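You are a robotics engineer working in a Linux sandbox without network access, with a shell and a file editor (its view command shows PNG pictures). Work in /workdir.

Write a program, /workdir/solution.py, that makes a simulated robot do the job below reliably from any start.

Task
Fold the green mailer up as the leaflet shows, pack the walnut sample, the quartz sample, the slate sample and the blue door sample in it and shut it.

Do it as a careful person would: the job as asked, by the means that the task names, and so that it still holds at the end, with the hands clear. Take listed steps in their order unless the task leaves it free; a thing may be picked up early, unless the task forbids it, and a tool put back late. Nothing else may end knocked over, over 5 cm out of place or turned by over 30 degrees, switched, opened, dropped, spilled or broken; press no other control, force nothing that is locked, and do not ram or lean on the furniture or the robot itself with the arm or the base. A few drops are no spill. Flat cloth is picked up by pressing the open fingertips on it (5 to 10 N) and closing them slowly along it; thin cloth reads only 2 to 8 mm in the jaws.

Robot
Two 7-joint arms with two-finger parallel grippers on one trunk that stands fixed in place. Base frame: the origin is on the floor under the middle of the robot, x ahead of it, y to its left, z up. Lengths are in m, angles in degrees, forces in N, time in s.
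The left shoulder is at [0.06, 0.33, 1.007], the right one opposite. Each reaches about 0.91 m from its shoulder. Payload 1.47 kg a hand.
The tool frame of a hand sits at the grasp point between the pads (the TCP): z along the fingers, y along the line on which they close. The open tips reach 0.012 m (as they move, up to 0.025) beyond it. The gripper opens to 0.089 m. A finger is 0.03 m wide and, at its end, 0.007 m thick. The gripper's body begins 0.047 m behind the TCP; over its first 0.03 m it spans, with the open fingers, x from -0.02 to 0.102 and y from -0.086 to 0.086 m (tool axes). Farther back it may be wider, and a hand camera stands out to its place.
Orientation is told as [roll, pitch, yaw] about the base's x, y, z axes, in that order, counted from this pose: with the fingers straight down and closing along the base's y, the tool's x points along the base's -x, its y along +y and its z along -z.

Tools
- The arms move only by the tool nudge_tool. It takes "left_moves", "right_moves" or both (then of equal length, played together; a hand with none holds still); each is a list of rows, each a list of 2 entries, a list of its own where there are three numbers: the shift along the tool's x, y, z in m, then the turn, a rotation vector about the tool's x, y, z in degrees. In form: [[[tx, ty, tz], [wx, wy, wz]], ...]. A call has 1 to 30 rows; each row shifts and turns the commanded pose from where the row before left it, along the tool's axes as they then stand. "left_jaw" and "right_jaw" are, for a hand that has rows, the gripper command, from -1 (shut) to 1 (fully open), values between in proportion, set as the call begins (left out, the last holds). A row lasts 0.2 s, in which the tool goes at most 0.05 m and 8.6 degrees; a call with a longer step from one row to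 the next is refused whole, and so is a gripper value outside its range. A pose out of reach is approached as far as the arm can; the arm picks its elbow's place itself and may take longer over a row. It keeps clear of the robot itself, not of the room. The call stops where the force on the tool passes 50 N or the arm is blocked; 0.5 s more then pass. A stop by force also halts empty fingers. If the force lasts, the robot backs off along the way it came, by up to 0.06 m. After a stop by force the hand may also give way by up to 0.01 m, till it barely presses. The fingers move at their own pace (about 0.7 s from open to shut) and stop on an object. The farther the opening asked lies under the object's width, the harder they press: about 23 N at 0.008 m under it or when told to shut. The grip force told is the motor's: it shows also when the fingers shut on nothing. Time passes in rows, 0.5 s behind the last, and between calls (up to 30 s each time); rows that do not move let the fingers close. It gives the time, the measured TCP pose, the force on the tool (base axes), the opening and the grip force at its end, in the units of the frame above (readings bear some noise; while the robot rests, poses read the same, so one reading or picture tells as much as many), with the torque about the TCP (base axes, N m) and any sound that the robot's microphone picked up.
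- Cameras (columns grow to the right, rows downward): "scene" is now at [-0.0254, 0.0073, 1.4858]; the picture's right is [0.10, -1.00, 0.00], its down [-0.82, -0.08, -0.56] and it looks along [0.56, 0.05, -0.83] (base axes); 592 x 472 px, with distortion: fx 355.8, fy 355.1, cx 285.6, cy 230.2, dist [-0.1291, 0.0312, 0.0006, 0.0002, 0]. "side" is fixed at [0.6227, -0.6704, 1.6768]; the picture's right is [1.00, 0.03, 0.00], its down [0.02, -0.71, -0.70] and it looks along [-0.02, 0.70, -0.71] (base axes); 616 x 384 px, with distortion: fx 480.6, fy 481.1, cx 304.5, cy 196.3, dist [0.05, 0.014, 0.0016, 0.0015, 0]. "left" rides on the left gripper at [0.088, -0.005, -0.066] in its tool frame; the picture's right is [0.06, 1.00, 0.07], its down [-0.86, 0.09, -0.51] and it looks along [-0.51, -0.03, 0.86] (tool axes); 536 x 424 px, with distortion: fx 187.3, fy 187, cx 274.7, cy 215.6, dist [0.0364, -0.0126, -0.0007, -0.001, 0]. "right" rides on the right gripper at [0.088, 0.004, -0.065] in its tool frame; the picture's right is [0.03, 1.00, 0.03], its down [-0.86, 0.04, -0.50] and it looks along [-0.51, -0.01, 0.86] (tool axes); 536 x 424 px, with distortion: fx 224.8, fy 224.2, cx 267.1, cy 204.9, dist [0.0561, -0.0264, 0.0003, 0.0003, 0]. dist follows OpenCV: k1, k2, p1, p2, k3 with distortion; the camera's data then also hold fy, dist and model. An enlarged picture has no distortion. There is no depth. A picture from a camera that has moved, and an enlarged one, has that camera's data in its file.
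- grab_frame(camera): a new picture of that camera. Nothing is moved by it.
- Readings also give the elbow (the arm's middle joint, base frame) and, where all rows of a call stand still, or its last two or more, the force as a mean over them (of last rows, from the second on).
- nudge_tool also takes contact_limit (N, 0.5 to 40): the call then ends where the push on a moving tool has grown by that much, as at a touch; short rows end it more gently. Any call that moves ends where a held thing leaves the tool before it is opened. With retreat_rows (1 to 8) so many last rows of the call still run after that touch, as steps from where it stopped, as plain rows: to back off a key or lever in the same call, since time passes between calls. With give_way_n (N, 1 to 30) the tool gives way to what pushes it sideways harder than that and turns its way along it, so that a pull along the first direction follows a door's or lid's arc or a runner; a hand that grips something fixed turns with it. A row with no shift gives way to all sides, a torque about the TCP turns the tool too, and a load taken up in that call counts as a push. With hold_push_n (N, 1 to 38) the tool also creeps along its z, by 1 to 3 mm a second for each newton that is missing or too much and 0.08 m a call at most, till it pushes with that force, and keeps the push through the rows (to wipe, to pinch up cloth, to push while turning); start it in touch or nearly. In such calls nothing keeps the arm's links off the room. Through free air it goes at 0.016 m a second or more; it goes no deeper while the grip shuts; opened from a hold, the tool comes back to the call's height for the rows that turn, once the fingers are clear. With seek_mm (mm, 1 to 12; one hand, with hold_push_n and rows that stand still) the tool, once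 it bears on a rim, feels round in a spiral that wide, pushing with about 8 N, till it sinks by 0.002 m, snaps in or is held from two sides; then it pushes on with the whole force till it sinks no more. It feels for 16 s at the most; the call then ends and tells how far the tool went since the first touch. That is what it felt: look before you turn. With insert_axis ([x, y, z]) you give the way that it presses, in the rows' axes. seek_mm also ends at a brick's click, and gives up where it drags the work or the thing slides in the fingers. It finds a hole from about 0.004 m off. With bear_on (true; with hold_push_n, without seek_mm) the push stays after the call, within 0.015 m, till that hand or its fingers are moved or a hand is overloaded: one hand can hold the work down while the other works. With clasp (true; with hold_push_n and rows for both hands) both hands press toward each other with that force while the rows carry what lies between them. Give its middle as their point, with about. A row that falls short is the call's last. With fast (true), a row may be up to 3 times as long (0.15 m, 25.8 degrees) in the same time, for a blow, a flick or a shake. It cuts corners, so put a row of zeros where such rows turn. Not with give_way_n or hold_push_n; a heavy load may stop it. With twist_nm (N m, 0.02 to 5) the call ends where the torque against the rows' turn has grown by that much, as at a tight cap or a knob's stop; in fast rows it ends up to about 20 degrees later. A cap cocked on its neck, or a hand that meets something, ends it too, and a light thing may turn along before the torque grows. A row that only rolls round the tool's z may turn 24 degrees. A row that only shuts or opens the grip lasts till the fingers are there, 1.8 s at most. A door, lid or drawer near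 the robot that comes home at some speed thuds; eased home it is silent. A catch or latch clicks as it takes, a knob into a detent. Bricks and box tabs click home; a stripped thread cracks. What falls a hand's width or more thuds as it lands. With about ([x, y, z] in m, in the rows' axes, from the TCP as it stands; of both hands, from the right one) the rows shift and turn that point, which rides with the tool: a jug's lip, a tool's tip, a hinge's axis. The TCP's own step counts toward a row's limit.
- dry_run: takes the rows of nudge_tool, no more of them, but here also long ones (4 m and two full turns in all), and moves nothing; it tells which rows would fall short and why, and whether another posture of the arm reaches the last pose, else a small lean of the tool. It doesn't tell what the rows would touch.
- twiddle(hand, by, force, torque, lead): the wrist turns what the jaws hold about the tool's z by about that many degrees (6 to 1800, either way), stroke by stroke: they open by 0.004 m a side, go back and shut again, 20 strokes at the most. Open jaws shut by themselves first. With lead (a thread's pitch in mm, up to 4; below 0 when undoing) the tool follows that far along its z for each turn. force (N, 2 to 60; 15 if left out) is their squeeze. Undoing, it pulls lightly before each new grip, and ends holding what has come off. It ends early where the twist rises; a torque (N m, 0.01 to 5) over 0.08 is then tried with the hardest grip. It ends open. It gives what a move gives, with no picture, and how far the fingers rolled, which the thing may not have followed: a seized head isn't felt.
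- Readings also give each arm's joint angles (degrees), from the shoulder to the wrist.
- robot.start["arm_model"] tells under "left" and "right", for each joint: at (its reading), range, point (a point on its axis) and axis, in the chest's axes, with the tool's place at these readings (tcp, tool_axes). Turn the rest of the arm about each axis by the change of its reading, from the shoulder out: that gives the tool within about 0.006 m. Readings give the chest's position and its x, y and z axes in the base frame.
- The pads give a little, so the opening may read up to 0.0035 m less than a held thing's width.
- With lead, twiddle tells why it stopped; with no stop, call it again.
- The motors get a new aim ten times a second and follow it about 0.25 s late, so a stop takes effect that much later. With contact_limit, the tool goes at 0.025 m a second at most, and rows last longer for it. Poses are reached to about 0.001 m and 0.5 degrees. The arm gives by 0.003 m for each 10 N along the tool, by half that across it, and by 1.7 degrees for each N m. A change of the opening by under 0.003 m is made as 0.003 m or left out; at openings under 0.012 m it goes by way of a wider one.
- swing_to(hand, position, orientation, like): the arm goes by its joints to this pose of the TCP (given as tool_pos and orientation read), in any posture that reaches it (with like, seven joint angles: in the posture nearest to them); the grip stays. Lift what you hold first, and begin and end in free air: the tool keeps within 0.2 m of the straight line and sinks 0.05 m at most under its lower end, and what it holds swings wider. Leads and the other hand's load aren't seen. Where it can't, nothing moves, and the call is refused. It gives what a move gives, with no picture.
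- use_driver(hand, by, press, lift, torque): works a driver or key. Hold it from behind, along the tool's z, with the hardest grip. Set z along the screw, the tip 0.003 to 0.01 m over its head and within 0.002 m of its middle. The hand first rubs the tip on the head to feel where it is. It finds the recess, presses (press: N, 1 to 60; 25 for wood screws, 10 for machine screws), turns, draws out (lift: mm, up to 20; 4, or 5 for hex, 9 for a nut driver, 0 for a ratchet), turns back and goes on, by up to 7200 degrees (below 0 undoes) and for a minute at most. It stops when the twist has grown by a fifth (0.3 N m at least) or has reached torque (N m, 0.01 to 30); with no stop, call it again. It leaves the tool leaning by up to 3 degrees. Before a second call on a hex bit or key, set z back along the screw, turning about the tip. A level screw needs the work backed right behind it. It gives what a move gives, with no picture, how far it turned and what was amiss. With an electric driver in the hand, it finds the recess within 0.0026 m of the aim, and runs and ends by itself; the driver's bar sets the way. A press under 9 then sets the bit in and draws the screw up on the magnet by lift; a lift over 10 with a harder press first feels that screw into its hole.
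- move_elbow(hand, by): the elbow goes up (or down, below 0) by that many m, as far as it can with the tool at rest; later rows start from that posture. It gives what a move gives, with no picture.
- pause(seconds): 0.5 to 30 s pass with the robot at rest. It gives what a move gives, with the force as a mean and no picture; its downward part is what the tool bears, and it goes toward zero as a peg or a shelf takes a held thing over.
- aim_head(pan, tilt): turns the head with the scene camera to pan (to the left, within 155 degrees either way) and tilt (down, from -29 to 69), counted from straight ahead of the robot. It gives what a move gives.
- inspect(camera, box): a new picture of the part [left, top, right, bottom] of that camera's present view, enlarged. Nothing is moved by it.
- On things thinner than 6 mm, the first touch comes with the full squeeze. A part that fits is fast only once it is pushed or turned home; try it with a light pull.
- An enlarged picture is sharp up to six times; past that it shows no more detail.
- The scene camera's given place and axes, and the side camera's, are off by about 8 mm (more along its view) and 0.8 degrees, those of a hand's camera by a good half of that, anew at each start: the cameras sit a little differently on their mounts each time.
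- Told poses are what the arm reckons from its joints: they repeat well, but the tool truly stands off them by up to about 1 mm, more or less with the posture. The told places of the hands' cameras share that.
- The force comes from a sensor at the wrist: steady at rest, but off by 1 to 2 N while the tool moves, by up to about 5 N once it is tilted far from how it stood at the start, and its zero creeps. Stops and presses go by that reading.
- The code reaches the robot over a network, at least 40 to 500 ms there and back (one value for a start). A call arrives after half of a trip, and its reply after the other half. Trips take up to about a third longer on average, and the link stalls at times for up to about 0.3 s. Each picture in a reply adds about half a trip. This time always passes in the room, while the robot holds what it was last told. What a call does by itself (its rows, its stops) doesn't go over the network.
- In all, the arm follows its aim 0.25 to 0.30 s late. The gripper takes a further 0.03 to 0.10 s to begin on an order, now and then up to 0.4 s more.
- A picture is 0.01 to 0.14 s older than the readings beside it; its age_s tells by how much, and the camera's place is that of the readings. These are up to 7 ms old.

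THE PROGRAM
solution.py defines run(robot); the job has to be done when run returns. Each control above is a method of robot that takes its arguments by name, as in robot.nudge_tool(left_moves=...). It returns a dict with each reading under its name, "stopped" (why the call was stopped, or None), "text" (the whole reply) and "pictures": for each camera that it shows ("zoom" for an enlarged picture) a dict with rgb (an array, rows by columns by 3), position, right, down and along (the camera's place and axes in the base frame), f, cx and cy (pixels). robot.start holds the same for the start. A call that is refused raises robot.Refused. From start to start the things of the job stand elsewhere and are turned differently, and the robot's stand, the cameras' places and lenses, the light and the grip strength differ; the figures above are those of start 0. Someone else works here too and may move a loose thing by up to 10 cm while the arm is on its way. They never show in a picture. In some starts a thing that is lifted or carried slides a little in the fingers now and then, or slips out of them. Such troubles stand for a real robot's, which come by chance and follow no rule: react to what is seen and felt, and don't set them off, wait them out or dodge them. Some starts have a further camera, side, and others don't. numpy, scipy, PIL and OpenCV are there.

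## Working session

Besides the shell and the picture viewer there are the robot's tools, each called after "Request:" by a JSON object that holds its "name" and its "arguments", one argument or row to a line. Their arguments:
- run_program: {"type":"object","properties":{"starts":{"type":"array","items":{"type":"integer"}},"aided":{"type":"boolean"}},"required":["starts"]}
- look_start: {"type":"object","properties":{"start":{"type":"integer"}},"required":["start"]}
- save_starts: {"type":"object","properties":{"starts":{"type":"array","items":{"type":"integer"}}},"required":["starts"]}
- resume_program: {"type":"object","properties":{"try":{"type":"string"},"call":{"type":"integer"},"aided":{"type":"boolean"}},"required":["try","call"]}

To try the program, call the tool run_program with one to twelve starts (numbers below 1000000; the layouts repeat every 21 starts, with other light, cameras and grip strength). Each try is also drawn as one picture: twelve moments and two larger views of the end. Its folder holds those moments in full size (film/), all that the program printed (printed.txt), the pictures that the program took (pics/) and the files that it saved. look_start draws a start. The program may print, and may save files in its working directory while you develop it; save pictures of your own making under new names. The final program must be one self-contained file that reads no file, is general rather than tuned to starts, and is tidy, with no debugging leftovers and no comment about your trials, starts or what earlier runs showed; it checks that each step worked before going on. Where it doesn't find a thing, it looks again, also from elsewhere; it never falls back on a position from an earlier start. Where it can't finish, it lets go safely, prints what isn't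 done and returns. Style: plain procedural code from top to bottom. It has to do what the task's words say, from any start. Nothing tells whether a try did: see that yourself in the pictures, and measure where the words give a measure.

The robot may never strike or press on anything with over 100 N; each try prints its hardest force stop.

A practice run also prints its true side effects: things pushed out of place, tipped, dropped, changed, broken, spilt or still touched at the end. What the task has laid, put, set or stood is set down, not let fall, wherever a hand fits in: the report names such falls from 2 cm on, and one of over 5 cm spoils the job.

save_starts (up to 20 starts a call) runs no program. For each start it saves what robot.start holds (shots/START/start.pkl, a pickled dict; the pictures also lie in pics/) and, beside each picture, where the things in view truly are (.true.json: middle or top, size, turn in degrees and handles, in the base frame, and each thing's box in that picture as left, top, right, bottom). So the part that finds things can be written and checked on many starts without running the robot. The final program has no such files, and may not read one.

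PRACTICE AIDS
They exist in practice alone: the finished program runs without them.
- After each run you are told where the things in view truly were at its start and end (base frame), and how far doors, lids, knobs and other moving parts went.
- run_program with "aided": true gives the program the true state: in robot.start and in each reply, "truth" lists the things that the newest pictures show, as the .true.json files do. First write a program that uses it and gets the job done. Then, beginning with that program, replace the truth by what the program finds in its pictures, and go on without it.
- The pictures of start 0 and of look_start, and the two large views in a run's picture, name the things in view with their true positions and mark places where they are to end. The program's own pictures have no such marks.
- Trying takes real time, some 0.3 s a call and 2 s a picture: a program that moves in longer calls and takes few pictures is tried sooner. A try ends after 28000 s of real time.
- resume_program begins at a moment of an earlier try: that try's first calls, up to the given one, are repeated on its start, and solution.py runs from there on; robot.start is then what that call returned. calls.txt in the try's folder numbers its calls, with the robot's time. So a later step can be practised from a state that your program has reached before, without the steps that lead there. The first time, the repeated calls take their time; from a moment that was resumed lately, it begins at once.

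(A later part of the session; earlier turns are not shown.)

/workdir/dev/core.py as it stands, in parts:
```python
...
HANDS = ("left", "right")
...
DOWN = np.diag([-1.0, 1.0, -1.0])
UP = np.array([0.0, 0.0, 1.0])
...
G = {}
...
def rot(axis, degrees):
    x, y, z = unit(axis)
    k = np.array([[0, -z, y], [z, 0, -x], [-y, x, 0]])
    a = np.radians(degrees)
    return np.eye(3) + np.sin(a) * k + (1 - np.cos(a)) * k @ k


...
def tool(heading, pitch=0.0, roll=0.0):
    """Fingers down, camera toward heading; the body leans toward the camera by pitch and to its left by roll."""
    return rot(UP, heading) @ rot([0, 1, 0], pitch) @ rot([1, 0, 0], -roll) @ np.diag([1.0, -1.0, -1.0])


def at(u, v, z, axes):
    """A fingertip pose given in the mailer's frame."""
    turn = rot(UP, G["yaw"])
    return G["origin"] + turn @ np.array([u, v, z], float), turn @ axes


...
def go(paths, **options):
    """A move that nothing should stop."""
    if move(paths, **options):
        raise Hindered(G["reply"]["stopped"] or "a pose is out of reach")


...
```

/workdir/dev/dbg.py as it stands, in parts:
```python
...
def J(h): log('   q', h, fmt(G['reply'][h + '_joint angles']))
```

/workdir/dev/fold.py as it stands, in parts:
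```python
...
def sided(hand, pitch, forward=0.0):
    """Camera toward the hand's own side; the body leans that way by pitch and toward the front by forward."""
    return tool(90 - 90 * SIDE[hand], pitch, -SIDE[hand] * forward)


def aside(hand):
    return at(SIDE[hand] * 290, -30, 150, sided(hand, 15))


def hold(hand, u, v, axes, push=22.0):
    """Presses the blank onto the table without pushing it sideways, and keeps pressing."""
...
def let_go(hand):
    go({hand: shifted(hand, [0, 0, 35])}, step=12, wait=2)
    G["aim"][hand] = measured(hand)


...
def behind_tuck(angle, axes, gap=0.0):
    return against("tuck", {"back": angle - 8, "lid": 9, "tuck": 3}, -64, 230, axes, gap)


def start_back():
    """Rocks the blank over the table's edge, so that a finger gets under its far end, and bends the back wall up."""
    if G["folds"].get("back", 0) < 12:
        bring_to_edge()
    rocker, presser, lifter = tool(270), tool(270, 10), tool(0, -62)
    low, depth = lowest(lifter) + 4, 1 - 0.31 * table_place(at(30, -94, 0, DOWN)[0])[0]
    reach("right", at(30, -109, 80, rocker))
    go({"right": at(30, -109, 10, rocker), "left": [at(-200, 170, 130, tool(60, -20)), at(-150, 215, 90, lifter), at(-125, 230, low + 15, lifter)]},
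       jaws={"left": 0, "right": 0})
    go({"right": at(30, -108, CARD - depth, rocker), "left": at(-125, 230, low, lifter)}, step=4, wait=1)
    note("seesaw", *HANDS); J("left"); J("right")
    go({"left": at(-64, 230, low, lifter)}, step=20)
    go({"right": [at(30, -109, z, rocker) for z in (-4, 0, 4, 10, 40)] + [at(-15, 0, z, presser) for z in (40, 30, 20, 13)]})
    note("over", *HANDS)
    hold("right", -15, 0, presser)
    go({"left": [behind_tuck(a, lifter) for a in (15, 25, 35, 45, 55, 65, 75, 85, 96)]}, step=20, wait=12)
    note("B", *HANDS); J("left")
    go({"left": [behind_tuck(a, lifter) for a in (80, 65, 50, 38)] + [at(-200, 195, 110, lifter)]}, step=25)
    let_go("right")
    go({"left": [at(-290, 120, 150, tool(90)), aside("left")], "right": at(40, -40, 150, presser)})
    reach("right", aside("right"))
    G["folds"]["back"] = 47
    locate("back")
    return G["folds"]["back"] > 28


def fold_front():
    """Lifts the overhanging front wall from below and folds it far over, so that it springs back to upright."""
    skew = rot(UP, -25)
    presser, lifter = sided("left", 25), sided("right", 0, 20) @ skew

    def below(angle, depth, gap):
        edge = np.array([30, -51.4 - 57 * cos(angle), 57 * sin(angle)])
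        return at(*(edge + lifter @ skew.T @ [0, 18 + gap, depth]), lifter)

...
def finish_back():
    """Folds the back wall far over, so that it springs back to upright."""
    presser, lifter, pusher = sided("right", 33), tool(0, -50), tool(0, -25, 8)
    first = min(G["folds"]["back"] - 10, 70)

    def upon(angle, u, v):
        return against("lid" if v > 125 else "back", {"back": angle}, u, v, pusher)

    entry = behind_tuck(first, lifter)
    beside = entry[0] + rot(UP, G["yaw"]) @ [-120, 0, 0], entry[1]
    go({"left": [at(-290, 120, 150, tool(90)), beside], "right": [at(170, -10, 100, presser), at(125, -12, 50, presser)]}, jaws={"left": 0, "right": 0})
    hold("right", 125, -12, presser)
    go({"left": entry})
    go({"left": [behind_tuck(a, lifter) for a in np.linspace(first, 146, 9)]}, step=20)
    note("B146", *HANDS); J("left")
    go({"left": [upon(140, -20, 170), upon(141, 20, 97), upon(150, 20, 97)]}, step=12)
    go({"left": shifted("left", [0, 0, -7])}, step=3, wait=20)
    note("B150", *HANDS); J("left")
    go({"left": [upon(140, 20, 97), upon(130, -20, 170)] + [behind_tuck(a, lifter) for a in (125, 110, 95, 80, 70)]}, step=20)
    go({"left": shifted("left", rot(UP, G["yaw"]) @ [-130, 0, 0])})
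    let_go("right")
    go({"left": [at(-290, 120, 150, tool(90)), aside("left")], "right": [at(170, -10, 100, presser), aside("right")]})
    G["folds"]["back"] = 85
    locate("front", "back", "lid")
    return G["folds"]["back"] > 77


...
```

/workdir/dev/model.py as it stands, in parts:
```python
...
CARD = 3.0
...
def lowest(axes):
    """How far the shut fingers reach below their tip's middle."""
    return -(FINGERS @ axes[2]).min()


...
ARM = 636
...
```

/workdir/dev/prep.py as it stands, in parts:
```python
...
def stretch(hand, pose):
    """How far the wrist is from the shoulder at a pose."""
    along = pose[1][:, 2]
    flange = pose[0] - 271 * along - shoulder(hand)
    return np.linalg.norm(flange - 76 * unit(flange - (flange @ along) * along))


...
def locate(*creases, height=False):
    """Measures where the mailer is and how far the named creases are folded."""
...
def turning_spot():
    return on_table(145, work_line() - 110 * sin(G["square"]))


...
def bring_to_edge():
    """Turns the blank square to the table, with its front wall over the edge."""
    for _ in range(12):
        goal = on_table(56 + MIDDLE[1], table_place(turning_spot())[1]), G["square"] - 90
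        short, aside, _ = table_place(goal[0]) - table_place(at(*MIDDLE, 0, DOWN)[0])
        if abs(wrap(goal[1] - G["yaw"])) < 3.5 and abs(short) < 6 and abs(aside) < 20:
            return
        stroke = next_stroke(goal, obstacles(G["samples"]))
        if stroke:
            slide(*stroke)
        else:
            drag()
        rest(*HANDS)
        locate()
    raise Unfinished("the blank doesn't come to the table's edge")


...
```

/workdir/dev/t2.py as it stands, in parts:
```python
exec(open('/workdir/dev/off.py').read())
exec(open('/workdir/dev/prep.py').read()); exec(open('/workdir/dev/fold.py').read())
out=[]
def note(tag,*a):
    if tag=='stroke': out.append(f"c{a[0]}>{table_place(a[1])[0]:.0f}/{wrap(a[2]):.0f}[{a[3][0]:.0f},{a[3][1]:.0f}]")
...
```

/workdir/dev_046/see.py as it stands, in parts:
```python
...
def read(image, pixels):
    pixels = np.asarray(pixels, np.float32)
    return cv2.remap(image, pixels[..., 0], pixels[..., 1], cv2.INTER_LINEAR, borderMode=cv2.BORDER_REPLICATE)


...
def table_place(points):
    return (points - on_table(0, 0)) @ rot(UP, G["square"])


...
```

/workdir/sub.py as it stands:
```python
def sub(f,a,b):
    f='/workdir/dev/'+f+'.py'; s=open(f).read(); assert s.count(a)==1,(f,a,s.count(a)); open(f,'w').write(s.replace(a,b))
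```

```bash
cd /workdir && ./lg 049_start1 . 175 "fold the back" | grep -v " sample "| awk '!/ cage /||(++n%3==0)'; ./lg 049_start13 . 175 | grep -E "calib|stroke|locate|edge| B |F150"
```

```text
runs/049_start1
#6 locate 0.97 633,298,738 23.2 |5.3,-17.3,5.6,0.0
#20 calibrate 0.98 |0.0,-0.2,0.4,0.3 2.2,-3.2,-0.6,0.6,0.6,-0.1 -1.6,-2.5,5.6,-0.3,0.3,0.2 0.0,0.0,0.0,0.0,0.0,0.0
#21 table edge 431 12.5 ends -496,804 leaf 0.24 520,76 -6
#26 park 770,-106,743 1 right 27 -15 40 736,-246,743 27.0
#44 park 660,-14,743 1 right 30 0 40 668,-353,743 30.0
   [51 nudge_tool] stopped in row 6 (right hand): the held thing left the tool
#60 park 647,-48,743 -4 right 27 0 40 668,-353,743 27.0
#78 locate 1.00 645,285,743 22.9 |-0.0,-0.2,0.4,0.3
#78 stroke 5 597,34,743 22.9 46,27 1.7
#83 cage l -50.1,-30.2,0.2 e 1.4,-0.0,2.7 F 1.5,3.9,8.1 r -294.4,-323.5,-0.6 e 0.1,-0.3,1.9 F 1.5,4.1,6.3 |-144.4,-247.9,0.4,-0.2
#87 locate 0.99 606,-1,743 23.1 |0.8,-2.1,0.4,-0.1
#87 stroke 7 515,42,743 -77.5 4,44 0.0
#93 cage l 130.0,137.0,0.1 e 1.8,1.8,2.6 F -1.3,4.8,8.6 r -201.7,-51.0,2.0 e 2.9,-1.3,4.5 F 2.9,-2.2,9.2 |-93.4,42.5,0.4,-89.2
#97 locate 0.89 502,2,743 -66.8 |2.5,-0.6,0.4,-0.2
#97 stroke 3 515,42,743 -77.5 87,44 0.0
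#102 cage l -173.8,90.5,0.0 e 2.4,0.3,2.5 F 3.1,-2.4,6.5 r 91.7,-107.8,-3.0 e -0.1,-0.8,-0.5 F -0.1,0.3,0.0 |-39.7,-4.3,0.4,-10.6
#106 locate 0.90 481,40,743 -77.5 |2.6,0.5,0.4,0.3
#122 calibrate 0.88 |0.2,1.0,0.4,0.1 4.1,-3.7,-2.0,0.6,0.7,-0.2 -0.7,-2.5,6.3,-0.4,0.2,0.1 0.8,4.9,6.9,-0.7,-0.4,0.1
edge 430.7283854294352 12.5
== raise the back wall 122 249.1
#125 seesaw l -124.8,229.5,17.5 e 0.2,-0.5,0.3 F 0.5,0.3,-0.7 r 30.1,-107.7,-8.0 e 0.1,0.3,1.4 F -0.4,0.9,1.6 F=-2 |0.1,-2.3,15.4,0.2 tilt 15
   q left -33,54,32,95,52,49,-130
   q right 30,19,13,133,-8,29,-142
#127 over l -63.7,229.6,17.4 e 0.3,-0.4,0.2 F 0.5,0.4,-0.7 r -15.1,0.2,13.3 e -0.1,0.2,0.3 F -0.0,0.4,0.0 |3.5,-13.8,6.4,0.4 tilt 8
#133 hold r -15.1,0.9,4.5 e -4.0,4.9,13.2 F 0.2,-1.2,21.0 B=8 lid=6 |3.2,-13.0,0.4,0.2
   q right 36,29,8,115,-19,27,-134
#134 B l -64.2,53.2,182.2 e -0.2,-0.2,0.5 F 0.8,1.4,-1.0 r -15.1,0.9,4.5 e -4.0,4.9,13.2 F 0.2,-1.2,20.9 B=83 lid=10 T=3 |3.1,-13.0,0.4,0.3
   q left -45,5,49,135,79,56,-131
#139 locate 0.93 466,29,743 -77.0 B:41 |0.4,0.8,0.4,0.1
== fold the front wall 139 304.3
#146 hold l 15.4,17.0,8.7 e 3.7,4.5,11.4 F 0.4,-0.7,21.5 B=39 |1.0,1.3,0.4,0.3
   q left -3,26,36,132,21,9,110
#147 below l 15.4,17.0,8.7 e 3.7,4.5,11.4 F 0.7,-0.6,21.0 r 30.1,-115.3,-40.5 e 0.1,-0.4,0.2 F -0.0,0.4,-0.2 B=39 |1.0,1.3,0.4,0.3
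   q right -92,-24,143,151,-8,-6,115
#148 F75 l 15.5,17.1,8.8 e 3.7,4.6,11.6 F 0.3,-0.8,21.7 r 30.6,-79.2,35.9 e 0.6,-2.8,-0.5 F -0.4,-3.4,-1.2 B=39 F=71 |1.0,1.5,0.4,0.3
#150 F150 l 15.5,17.2,8.8 e 3.7,4.7,11.6 F 0.8,-0.1,21.0 r 28.6,-17.0,30.2 e -1.4,-0.6,5.3 F -0.7,-5.2,8.7 B=39 F=146 Lfe=-27 Rfe=-27 |1.0,1.5,0.4,0.3
   q right -113,-19,152,131,46,22,78
#154 locate 0.93 466,29,743 -77.1 F:85 B:40 Lfe=-11 Rfe=-11 |-0.0,0.2,0.4,0.0
== move the mailer onto the table 154 338.6
#157 pinch r 30.0,-51.6,35.4 e 0.0,-0.2,0.4 F -0.5,0.6,-0.2 w2.8 B=38 F=90 Lfe=-11 Rfe=-11 |-0.1,0.2,0.4,0.0
#163 locate 0.88 575,47,743 -89.9 F:84 B:36 Lfe=-11 Rfe=-11 |-0.3,0.5,0.4,0.2
== fold the back wall 163 355.5
   [164 nudge_tool] left hand out of reach, approached as far as the arm can: row 24 (row 24: the arm is stretched; short by 0.005 m and 2.0 degrees)
HINDERED a pose is out of reach
   [166 nudge_tool] left hand out of reach, approached as far as the arm can: row 7 (row 7: the arm is stretched; short by 0.01 m and 0.0 degrees)
#172 locate 0.88 575,47,743 -89.9 B:36 |-0.3,0.2,0.4,-0.1
== fold the back wall 172 380.5
   [173 nudge_tool] left hand out of reach, approached as far as the arm can: row 26 (row 26: the arm is stretched; short by 0.005 m and 2.0 degrees)
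HINDERED a pose is out of reach
   [175 nudge_tool] left hand out of reach, approached as far as the arm can: row 7 (row 7: the arm is stretched; short by 0.01 m and 0.0 degrees)
#181 locate 0.88 575,47,743 -89.9 B:36 |-0.2,0.2,0.4,-0.1
== fold the back wall 181 405.6
   [182 nudge_tool] left hand out of reach, approached as far as the arm can: row 26 (row 26: the arm is stretched; short by 0.005 m and 2.0 degrees)
HINDERED a pose is out of reach
   [184 nudge_tool] left hand out of reach, approached as far as the arm can: row 6 (row 6: the arm is stretched; short by 0.01 m and 0.0 degrees)
#190 locate 0.88 575,47,743 -89.9 B:36 |-0.3,0.2,0.4,-0.1
Traceback (most recent call last):
  File "solution.py", line 1579, in run
    work(*step)
    ~~~~^^^^^^^
  File "solution.py", line 1551, in work
    raise Unfinished("could not " + what)
<run_path>.Unfinished: could not fold the back wall
#6 locate 0.88 562,231,754 98.2 |-4.1,-11.8,-19.3,0.1
#20 calibrate 0.88 |-0.0,0.1,-0.4,0.1 -3.2,-4.1,16.1,-0.4,0.4,0.0 1.7,4.7,5.5,0.2,0.3,0.1 0.0,0.0,0.0,0.0,0.0,0.0
#21 table edge 441 14.0 ends -564,736 leaf 0.22 532,62 26
#62 locate 0.88 575,228,735 98.1 |-0.0,0.1,-0.4,0.0
#62 stroke 2 564,4,735 98.1 34,53 2.6
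#71 locate 0.88 596,5,735 96.6 |0.0,-0.6,-0.4,0.4
#71 stroke 1 612,16,735 376.6 57,10 1.2
#80 locate 1.00 623,-16,735 17.9 |-0.6,-0.6,-0.4,0.1
#80 stroke 7 530,21,735 -76.0 21,44 0.0
#90 locate 0.89 493,13,735 -75.9 |0.7,-0.1,-0.4,-0.1
#106 calibrate 0.89 |-0.2,-0.3,-0.4,-0.2 -0.9,-5.2,16.1,-0.4,0.3,-0.1 2.1,3.6,5.1,-0.0,0.3,0.0 2.4,-3.9,5.9,-0.4,0.4,0.1
edge 441.22454517399603 14.0
#118 B l -64.1,53.2,181.6 e -0.1,-0.2,-0.2 F -0.0,1.6,0.0 r -15.5,1.5,4.8 e -2.6,4.9,13.3 F 1.7,-2.9,21.8 B=84 lid=9 T=3 |2.7,-10.0,-0.4,-0.2
#123 locate 0.93 483,5,735 -75.7 B:42 |-0.1,-0.2,-0.4,0.0
#134 F150 l 16.2,17.2,8.6 e 4.4,4.2,12.9 F 0.5,-0.2,21.5 r 29.1,-17.4,29.7 e -0.9,-1.0,4.8 F 0.1,-5.7,8.2 B=40 F=146 Lfe=-26 Rfe=-26 |0.9,1.0,-0.4,-0.0
#138 locate 0.93 483,7,735 -75.7 F:84 B:41 Lfe=-11 Rfe=-11 |-0.4,-0.9,-0.4,0.1
#147 locate 0.53 575,4,735 -93.6 F:53 B:129 Lfe=-11 Rfe=-9 |-5.1,-51.3,30.6,0.1 tilt 35
#149 locate 0.07 622,16,735 105.3 F:129 B:54 Lfe=-11 Rfe=-9 |22.1,95.1,30.6,161.2 tilt 35
#152 locate 0.07 632,-24,735 60.2 F:129 B:54 Lfe=-11 Rfe=-9 |-21.7,111.4,30.6,-153.7 tilt 35
#155 locate 0.14 644,26,735 114.2 F:92 B:54 Lfe=-11 Rfe=-9 |36.9,115.2,30.6,152.3 tilt 35
    locate("front", "back")
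  File "solution.py", line 665, in locate
```

```bash
cd /workdir
python3 - <<'E'
from sub import sub
s=open('dev/fold.py').read(); a=s.index('    rocker, presser, lifter = tool(270)'); b=s.index('def fold_front')
s=s[:a]+'''    rocker, presser = tool(90), sided("right", 33)
    lifter = next(tool(h, -62) for h in range(0, 31, 3) if h == 30 or stretch("left", at(-120, 230, 17, tool(h, -62))) < ARM)
    low, depth = lowest(lifter) + 4, 2 - 0.31 * table_place(at(30, -94, 0, DOWN)[0])[0]
    go({"right": [at(150, -100, 120, tool(45)), at(30, -109, 80, rocker), at(30, -109, 10, rocker)],
        "left": [at(-200, 150, 130, tool(60, -20)), at(-130, 210, 90, lifter), at(-120, 230, low + 15, lifter)]}, jaws={"left": 0, "right": 0})
    go({"right": at(30, -107, CARD - depth, rocker), "left": at(-120, 230, low, lifter)}, step=4, wait=1)
    note("seesaw", *HANDS); J("left"); J("right")
    go({"left": at(-64, 230, low, lifter)}, step=20)
    go({"right": [at(30, -107, z, rocker) for z in (-4, 0, 4, 10, 50)] + [at(125, 5, z, presser) for z in (50, 35, 25, 18)]})
    note("over", *HANDS)
    hold("right", 125, 5, presser)
    go({"left": [behind_tuck(a, tool(0, -62) if a > 50 else lifter) for a in range(15, 116, 10)]}, step=20, wait=12)
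    note("B", *HANDS); J("left")
    go({"left": [behind_tuck(a, tool(0, -62)) for a in (95, 80, 65, 50)] + [at(-170, 175, 135, tool(0, -55))]}, step=25)
    let_go("right")
    go({"left": [at(-290, 120, 150, tool(90)), aside("left")], "right": [at(170, -10, 100, presser), aside("right")]})
    G["folds"]["back"] = 55
    locate("back")
    return G["folds"]["back"] > 28


'''+s[b:]
open('dev/fold.py','w').write(s)
sub('prep','''table_place(turning_spot())[1]), G["square"] - 90''','''table_place(turning_spot())[1]), max(G["square"], -6) - 90''')
sub('fold','''rot(UP, G["yaw"]) @ [-120, 0, 0]''','''rot(UP, G["yaw"]) @ [-90, 0, 0]''')
E
./rs
```

```text
(no output)
```

Request:
{"name": "run_program", "arguments": {
  "starts": [3,13,18],
  "aided": true
}}

```text
start 3: the program ran to its end; ended at 488 s after 240 calls; force stops 0; side effects: none; picture: runs/050_start3/film.png
truly, at the start (base frame, m): green mailer middle [0.6, -0.101, 0.746], turned -63.0 degrees; walnut sample middle [0.882, 0.095, 0.752], turned 22.0 degrees; green mailer inside top [0.604, -0.1, 0.747], turned -63.0 degrees; quartz sample middle [0.753, 0.177, 0.752], turned -92.0 degrees; slate sample middle [0.443, -0.364, 0.752], turned -12.0 degrees; blue door sample middle [0.452, -0.493, 0.752], turned 38.0 degrees; green mailer right front ear middle [0.583, -0.242, 0.746], turned to -0.0 degrees (shut 90.0, open 0.0); green mailer left inner wall middle [0.514, 0.069, 0.746], turned to -0.0 degrees (shut 90.0, open 0.0); green mailer right inner wall middle [0.687, -0.272, 0.746], turned to -0.0 degrees (shut 90.0, open 0.0); green mailer right wall top middle [0.673, -0.244, 0.746], turned to -0.0 degrees (shut 90.0, open 0.0); green mailer left wall top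 middle [0.528, 0.041, 0.746], turned to -0.0 degrees (shut 90.0, open 0.0); green mailer right outer wall middle [0.658, -0.215, 0.746], turned to -0.0 degrees (shut 90.0, open 0.0); green mailer left outer wall middle [0.543, 0.012, 0.746], turned to -0.0 degrees (shut 90.0, open 0.0); green mailer left front ear middle [0.477, -0.033, 0.746], turned to -0.0 degrees (shut 90.0, open 0.0); green mailer front wall middle [0.529, -0.138, 0.746], turned to 0.0 degrees (shut 90.0, open 0.0); green mailer left back ear middle [0.618, 0.039, 0.746], turned to 0.0 degrees (shut 90.0, open 0.0)
truly, at the end (base frame, m): green mailer middle [0.575, -0.042, 0.746], turned -90.0 degrees; walnut sample middle [0.681, 0.37, 0.752], turned 1.0 degrees; green mailer inside top [0.579, -0.042, 0.747], turned -90.0 degrees; quartz sample middle [0.733, 0.265, 0.752], turned -53.0 degrees; slate sample middle [0.443, -0.364, 0.752], turned -12.0 degrees; blue door sample middle [0.452, -0.493, 0.752], turned 38.0 degrees
truly, parts that move: green mailer right front ear turns from 90 (shut) to 0 (open) degrees: -0 at the start, -26.3 to 4.1 on the way, -10.6 at the end; green mailer left inner wall turns from 90 (shut) to 0 (open) degrees: -0 at the start, -0 to 0.1 on the way, 0 at the end; green mailer right inner wall turns from 90 (shut) to 0 (open) degrees: -0 at the start, -0 to 1.2 on the way, 1.1 at the end; green mailer right wall top turns from 90 (shut) to 0 (open) degrees: -0 at the start, -0 to 1.5 on the way, 1.1 at the end; green mailer left wall top turns from 90 (shut) to 0 (open) degrees: -0 at the start, -0 to 0.2 on the way, -0 at the end; green mailer right outer wall turns from 90 (shut) to 0 (open) degrees: -0 at the start, -0.2 to 4.4 on the way, 0.3 at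 the end; green mailer left outer wall turns from 90 (shut) to 0 (open) degrees: -0 at the start, -0 to 0.6 on the way, 0 at the end; green mailer left front ear turns from 90 (shut) to 0 (open) degrees: -0 at the start, -26.3 to -0 on the way, -10.6 at the end

start 13: the program ran to its end; ended at 465 s after 223 calls; force stops 0; side effects: none; picture: runs/050_start13/film.png
truly, at the start (base frame, m): green mailer middle [0.575, 0.228, 0.736], turned 98.0 degrees; walnut sample middle [0.755, -0.049, 0.743], turned 48.0 degrees; green mailer inside top [0.571, 0.228, 0.738], turned 98.0 degrees; quartz sample middle [0.577, 0.503, 0.743], turned 12.0 degrees; slate sample middle [0.45, 0.521, 0.743], turned -23.0 degrees; blue door sample middle [0.827, 0.033, 0.743], turned 110.0 degrees; green mailer left lid wing middle [0.432, 0.099, 0.736], turned to 0.0 degrees (shut 90.0, open 0.0); green mailer left back ear middle [0.513, 0.101, 0.736], turned to 0.0 degrees (shut 90.0, open 0.0); green mailer left inner wall middle [0.602, 0.039, 0.736], turned to -0.0 degrees (shut 90.0, open 0.0); green mailer left wall top middle [0.597, 0.07, 0.736], turned to -0.0 degrees (shut 90.0, open 0.0); green mailer left outer wall middle [0.593, 0.102, 0.736], turned to -0.0 degrees (shut 90.0, open 0.0); green mailer right back ear middle [0.48, 0.333, 0.736], turned to 0.0 degrees (shut 90.0, open 0.0); green mailer right inner wall middle [0.547, 0.418, 0.736], turned to -0.0 degrees (shut 90.0, open 0.0); green mailer lid middle [0.417, 0.206, 0.736], turned to -0.0 degrees (shut 90.0, open 0.0); green mailer right wall top middle [0.552, 0.387, 0.736], turned to -0.0 degrees (shut 90.0, open 0.0); green mailer right outer wall middle [0.556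, 0.355, 0.736], turned to -0.0 degrees (shut 90.0, open 0.0)
truly, at the end (base frame, m): green mailer middle [0.575, 0.027, 0.736], turned -90.0 degrees; walnut sample middle [0.734, -0.265, 0.743], turned 48.0 degrees; green mailer inside top [0.579, 0.027, 0.738], turned -90.0 degrees; quartz sample middle [0.577, 0.503, 0.743], turned 12.0 degrees; slate sample middle [0.45, 0.521, 0.743], turned -23.0 degrees; blue door sample middle [0.724, 0.379, 0.743], turned 150.0 degrees
truly, parts that move: green mailer left lid wing turns from 90 (shut) to 0 (open) degrees: 0 at the start, 0 to 1.5 on the way, 1.3 at the end; green mailer left back ear turns from 90 (shut) to 0 (open) degrees: 0 at the start, 0 to 0.1 on the way, 0.1 at the end; green mailer left inner wall turns from 90 (shut) to 0 (open) degrees: -0 at the start, -0 to -0 on the way, -0 at the end; green mailer left wall top turns from 90 (shut) to 0 (open) degrees: -0 at the start, -0.1 to -0 on the way, -0 at the end; green mailer left outer wall turns from 90 (shut) to 0 (open) degrees: -0 at the start, -0 to 0.1 on the way, 0 at the end; green mailer right back ear turns from 90 (shut) to 0 (open) degrees: 0 at the start, -1.1 to 5.3 on the way, -1.1 at the end; green mailer right inner wall turns from 90 (shut) to 0 (open) degrees: -0 at the start, -0 to 0.4 on the way, 0.4 at the end; green mailer lid turns from 90 (shut) to 0 (open) degrees: -0 at the start, -0 to 52.2 on the way, 25.6 at the end

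start 18: the program ran to its end; ended at 365 s after 180 calls; force stops 0; side effects: none; picture: runs/050_start18/film.png
truly, at the start (base frame, m): green mailer middle [0.494, 0.154, 0.746], turned 154.0 degrees; walnut sample middle [0.803, -0.185, 0.753], turned -122.0 degrees; green mailer inside top [0.492, 0.15, 0.748], turned 154.0 degrees; quartz sample middle [0.549, -0.275, 0.753], turned -91.0 degrees; slate sample middle [0.398, 0.38, 0.753], turned -65.0 degrees; blue door sample middle [0.59, 0.38, 0.753], turned 71.0 degrees; green mailer right front ear middle [0.422, 0.276, 0.746], turned to -0.0 degrees (shut 90.0, open 0.0); green mailer right outer wall middle [0.379, 0.209, 0.746], turned to -0.0 degrees (shut 90.0, open 0.0); green mailer right wall top middle [0.35, 0.223, 0.746], turned to -0.0 degrees (shut 90.0, open 0.0); green mailer front wall middle [0.528, 0.226, 0.746], turned to 0.0 degrees (shut 90.0, open 0.0); green mailer right inner wall middle [0.321, 0.236, 0.746], turned to -0.0 degrees (shut 90.0, open 0.0); green mailer tuck flap middle [0.393, -0.058, 0.746], turned to -0.0 degrees (shut 90.0, open 0.0); green mailer left lid wing middle [0.523, -0.037, 0.746], turned to 0.0 degrees (shut 90.0, open 0.0); green mailer right back ear middle [0.354, 0.133, 0.746], turned to 0.0 degrees (shut 90.0, open 0.0); green mailer lid middle [0.425, 0.01, 0.746], turned to -0.0 degrees (shut 90.0, open 0.0); green mailer back wall middle [0.459, 0.081, 0.746], turned to -0.0 degrees (shut 90.0, open 0.0)
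truly, at the end (base frame, m): green mailer middle [0.418, -0.022, 0.746], turned -74.0 degrees; walnut sample middle [0.73, -0.258, 0.753], turned -123.0 degrees; green mailer inside top [0.422, -0.021, 0.748], turned -74.0 degrees; quartz sample middle [0.62, -0.311, 0.753], turned -90.0 degrees; slate sample middle [0.398, 0.38, 0.753], turned -65.0 degrees; blue door sample middle [0.625, 0.365, 0.753], turned 72.0 degrees; green mailer left inner wall middle [0.365, 0.162, 0.746], turned to 0.1 degrees (shut 90.0, open 0.0); green mailer right inner wall middle [0.471, -0.206, 0.747], turned to -0.0 degrees (shut 90.0, open 0.0); green mailer left wall top middle [0.374, 0.132, 0.746], turned to 0.1 degrees (shut 90.0, open 0.0); green mailer right wall top middle [0.462, -0.175, 0.746], turned to 0.4 degrees (shut 90.0, open 0.0); green mailer left outer wall middle [0.383, 0.101, 0.746], turned to 0.0 degrees (shut 90.0, open 0.0); green mailer right outer wall middle [0.453, -0.144, 0.746], turned to -0.0 degrees (shut 90.0, open 0.0); green mailer right front ear middle [0.374, -0.156, 0.746], turned to 0.4 degrees (shut 90.0, open 0.0); green mailer left front ear middle [0.31, 0.069, 0.746], turned to 0.4 degrees (shut 90.0, open 0.0); green mailer left back ear middle [0.462, 0.113, 0.749], turned to 0.4 degrees (shut 90.0, open 0.0); green mailer right back ear middle [0.526, -0.113, 0.75], turned to 1.2 degrees (shut 90.0, open 0.0)
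truly, parts that move: green mailer right front ear turns from 90 (shut) to 0 (open) degrees: -0 at the start, -2.6 to 0.6 on the way, 0.4 at the end; green mailer right outer wall turns from 90 (shut) to 0 (open) degrees: -0 at the start, -0 to 5.7 on the way, -0 at the end; green mailer right wall top turns from 90 (shut) to 0 (open) degrees: -0 at the start, -0 to 0.5 on the way, 0.4 at the end; green mailer front wall turns from 90 (shut) to 0 (open) degrees: 0 at the start, -2.6 to 0.1 on the way, -1.4 at the end; green mailer right inner wall turns from 90 (shut) to 0 (open) degrees: -0 at the start, -0 to -0 on the way, -0 at the end; green mailer tuck flap turns from 90 (shut) to 0 (open) degrees: -0 at the start, -0 to 1 on the way, 0.9 at the end; green mailer left lid wing turns from 90 (shut) to 0 (open) degrees: 0 at the start, 0 to 1.3 on the way, 1.2 at the end; green mailer right back ear turns from 90 (shut) to 0 (open) degrees: 0 at the start, 0 to 4.9 on the way, 1.2 at the end
```

```bash
cd /workdir; ./sm 050
```

```text
##### 050_start13
park park rbwall@106 rbwall@122 rbwall@147 ffwall@172 mmotabl@187 fbwall@196 
   [197 nudge_tool] left hand out of reach, approached as far as the arm can: row 25 (row 25: the arm is stretched; short by 0.016 m and 8.0 degrees)
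   HINDERED a pose is out of reach
 fbwall@205 
   [206 nudge_tool] left hand out of reach, approached as far as the arm can: row 27 (row 27: the arm is stretched; short by 0.015 m and 7.0 degrees)
   HINDERED a pose is out of reach
 fbwall@214 
   [215 nudge_tool] left hand out of reach, approached as far as the arm can: row 27 (row 27: the arm is stretched; short by 0.015 m and 7.0 degrees)
   HINDERED a pose is out of reach
   <run_path>.Unfinished: could not fold the back wall
##### 050_start18
park park park rbwall@123 rbwall@139 rbwall@164 
   <run_path>.Unfinished: could not raise the back wall
##### 050_start3
park park rbwall@87 rbwall@103 rbwall@146 ffwall@189 mmotabl@204 fbwall@213 
   [214 nudge_tool] left hand out of reach, approached as far as the arm can: row 25 (row 25: the arm is stretched; short by 0.012 m and 6.0 degrees)
   HINDERED a pose is out of reach
 fbwall@222 
   [223 nudge_tool] left hand out of reach, approached as far as the arm can: row 27 (row 27: the arm is stretched; short by 0.012 m and 6.0 degrees)
   HINDERED a pose is out of reach
 fbwall@231 
   [232 nudge_tool] left hand out of reach, approached as far as the arm can: row 27 (row 27: the arm is stretched; short by 0.011 m and 5.0 degrees)
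   HINDERED a pose is out of reach
   <run_path>.Unfinished: could not fold the back wall
```

```bash
cd /workdir && wc -l dev/*.py && cat rs sm lg
```

```text
    16 dev/cam.py
   132 dev/core.py
    76 dev/dbg.py
    33 dev/e1.py
    14 dev/e2.py
    32 dev/e3.py
    18 dev/e4.py
    23 dev/e5.py
   454 dev/fold.py
    25 dev/geo.py
   166 dev/job.py
   115 dev/lib0.py
    74 dev/main.py
    73 dev/model.py
    35 dev/off.py
   462 dev/prep.py
    15 dev/rect.py
   312 dev/see.py
    13 dev/survey.py
    17 dev/t1.py
    29 dev/t2.py
    43 dev/x1.py
    17 dev/x10.py
    18 dev/x10e.py
    17 dev/x11.py
     5 dev/x12.py
     9 dev/x13.py
    10 dev/x14.py
     8 dev/x15.py
    37 dev/x16.py
    27 dev/x2.py
    33 dev/x3.py
    22 dev/x4.py
    31 dev/x5.py
    55 dev/x6.py
    24 dev/x7.py
    27 dev/x8.py
    25 dev/x9.py
     5 dev/y1.py
  2547 total
#!/bin/bash
# rs RUN CALL FIRST END  -> builds solution.py for resume;  rs -> builds for a full run
cd /workdir; ./mk.sh model see prep fold main
if [ -n "$1" ]; then echo "RESUME = ('/workdir/runs/$1/$(printf %04d $2)_state.pkl', $2, $3, $4)" >> solution.py; ls runs/$1/$(printf %04d $2)_state.pkl; fi
#!/usr/bin/env python3
# sm RUN [RUN..]: short summary of runs
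import sys,glob,re
for r in sys.argv[1:]:
  for d in sorted(glob.glob(f'/workdir/runs/{r}*')):
    L=open(d+'/log.txt').read().replace('; the commanded pose is now the measured one','').split('\n'); print('#####',d.split('/')[-1]); o=[]
    for l in L:
        if l.startswith('=='): w=l.split(); o.append(''.join(x[0] for x in w[1:-3] if x!='the')+w[-3][:4]+'@'+w[-2])
        elif 'heard: click' in l and len(l)<40: o.append('click')
        elif ' park ' in l: o.append('park')
        elif l.startswith('untangle'): o.append('untangle')
        elif l.startswith(('   [','HIND','DONE','<run','  File')) and 'in work' not in l and 'in run' not in l or 'Error' in l or ' later ' in l or 'Refused' in l: o.append('\n   '+l.strip()[:190]+'\n')
    print(' '.join(o).replace('\n \n','\n').strip())
#!/bin/bash
# lg RUN_startK [from-pattern] [width]
cd /workdir; d=$(ls -d runs/*$1 | tail -1); echo $d; sed -n "/${2:-.}/,/${4:-DONE}/p" $d/log.txt | sed 's/np.float64//g; s/; the commanded pose is now the measured one//' | cut -c1-${3:-230}
```

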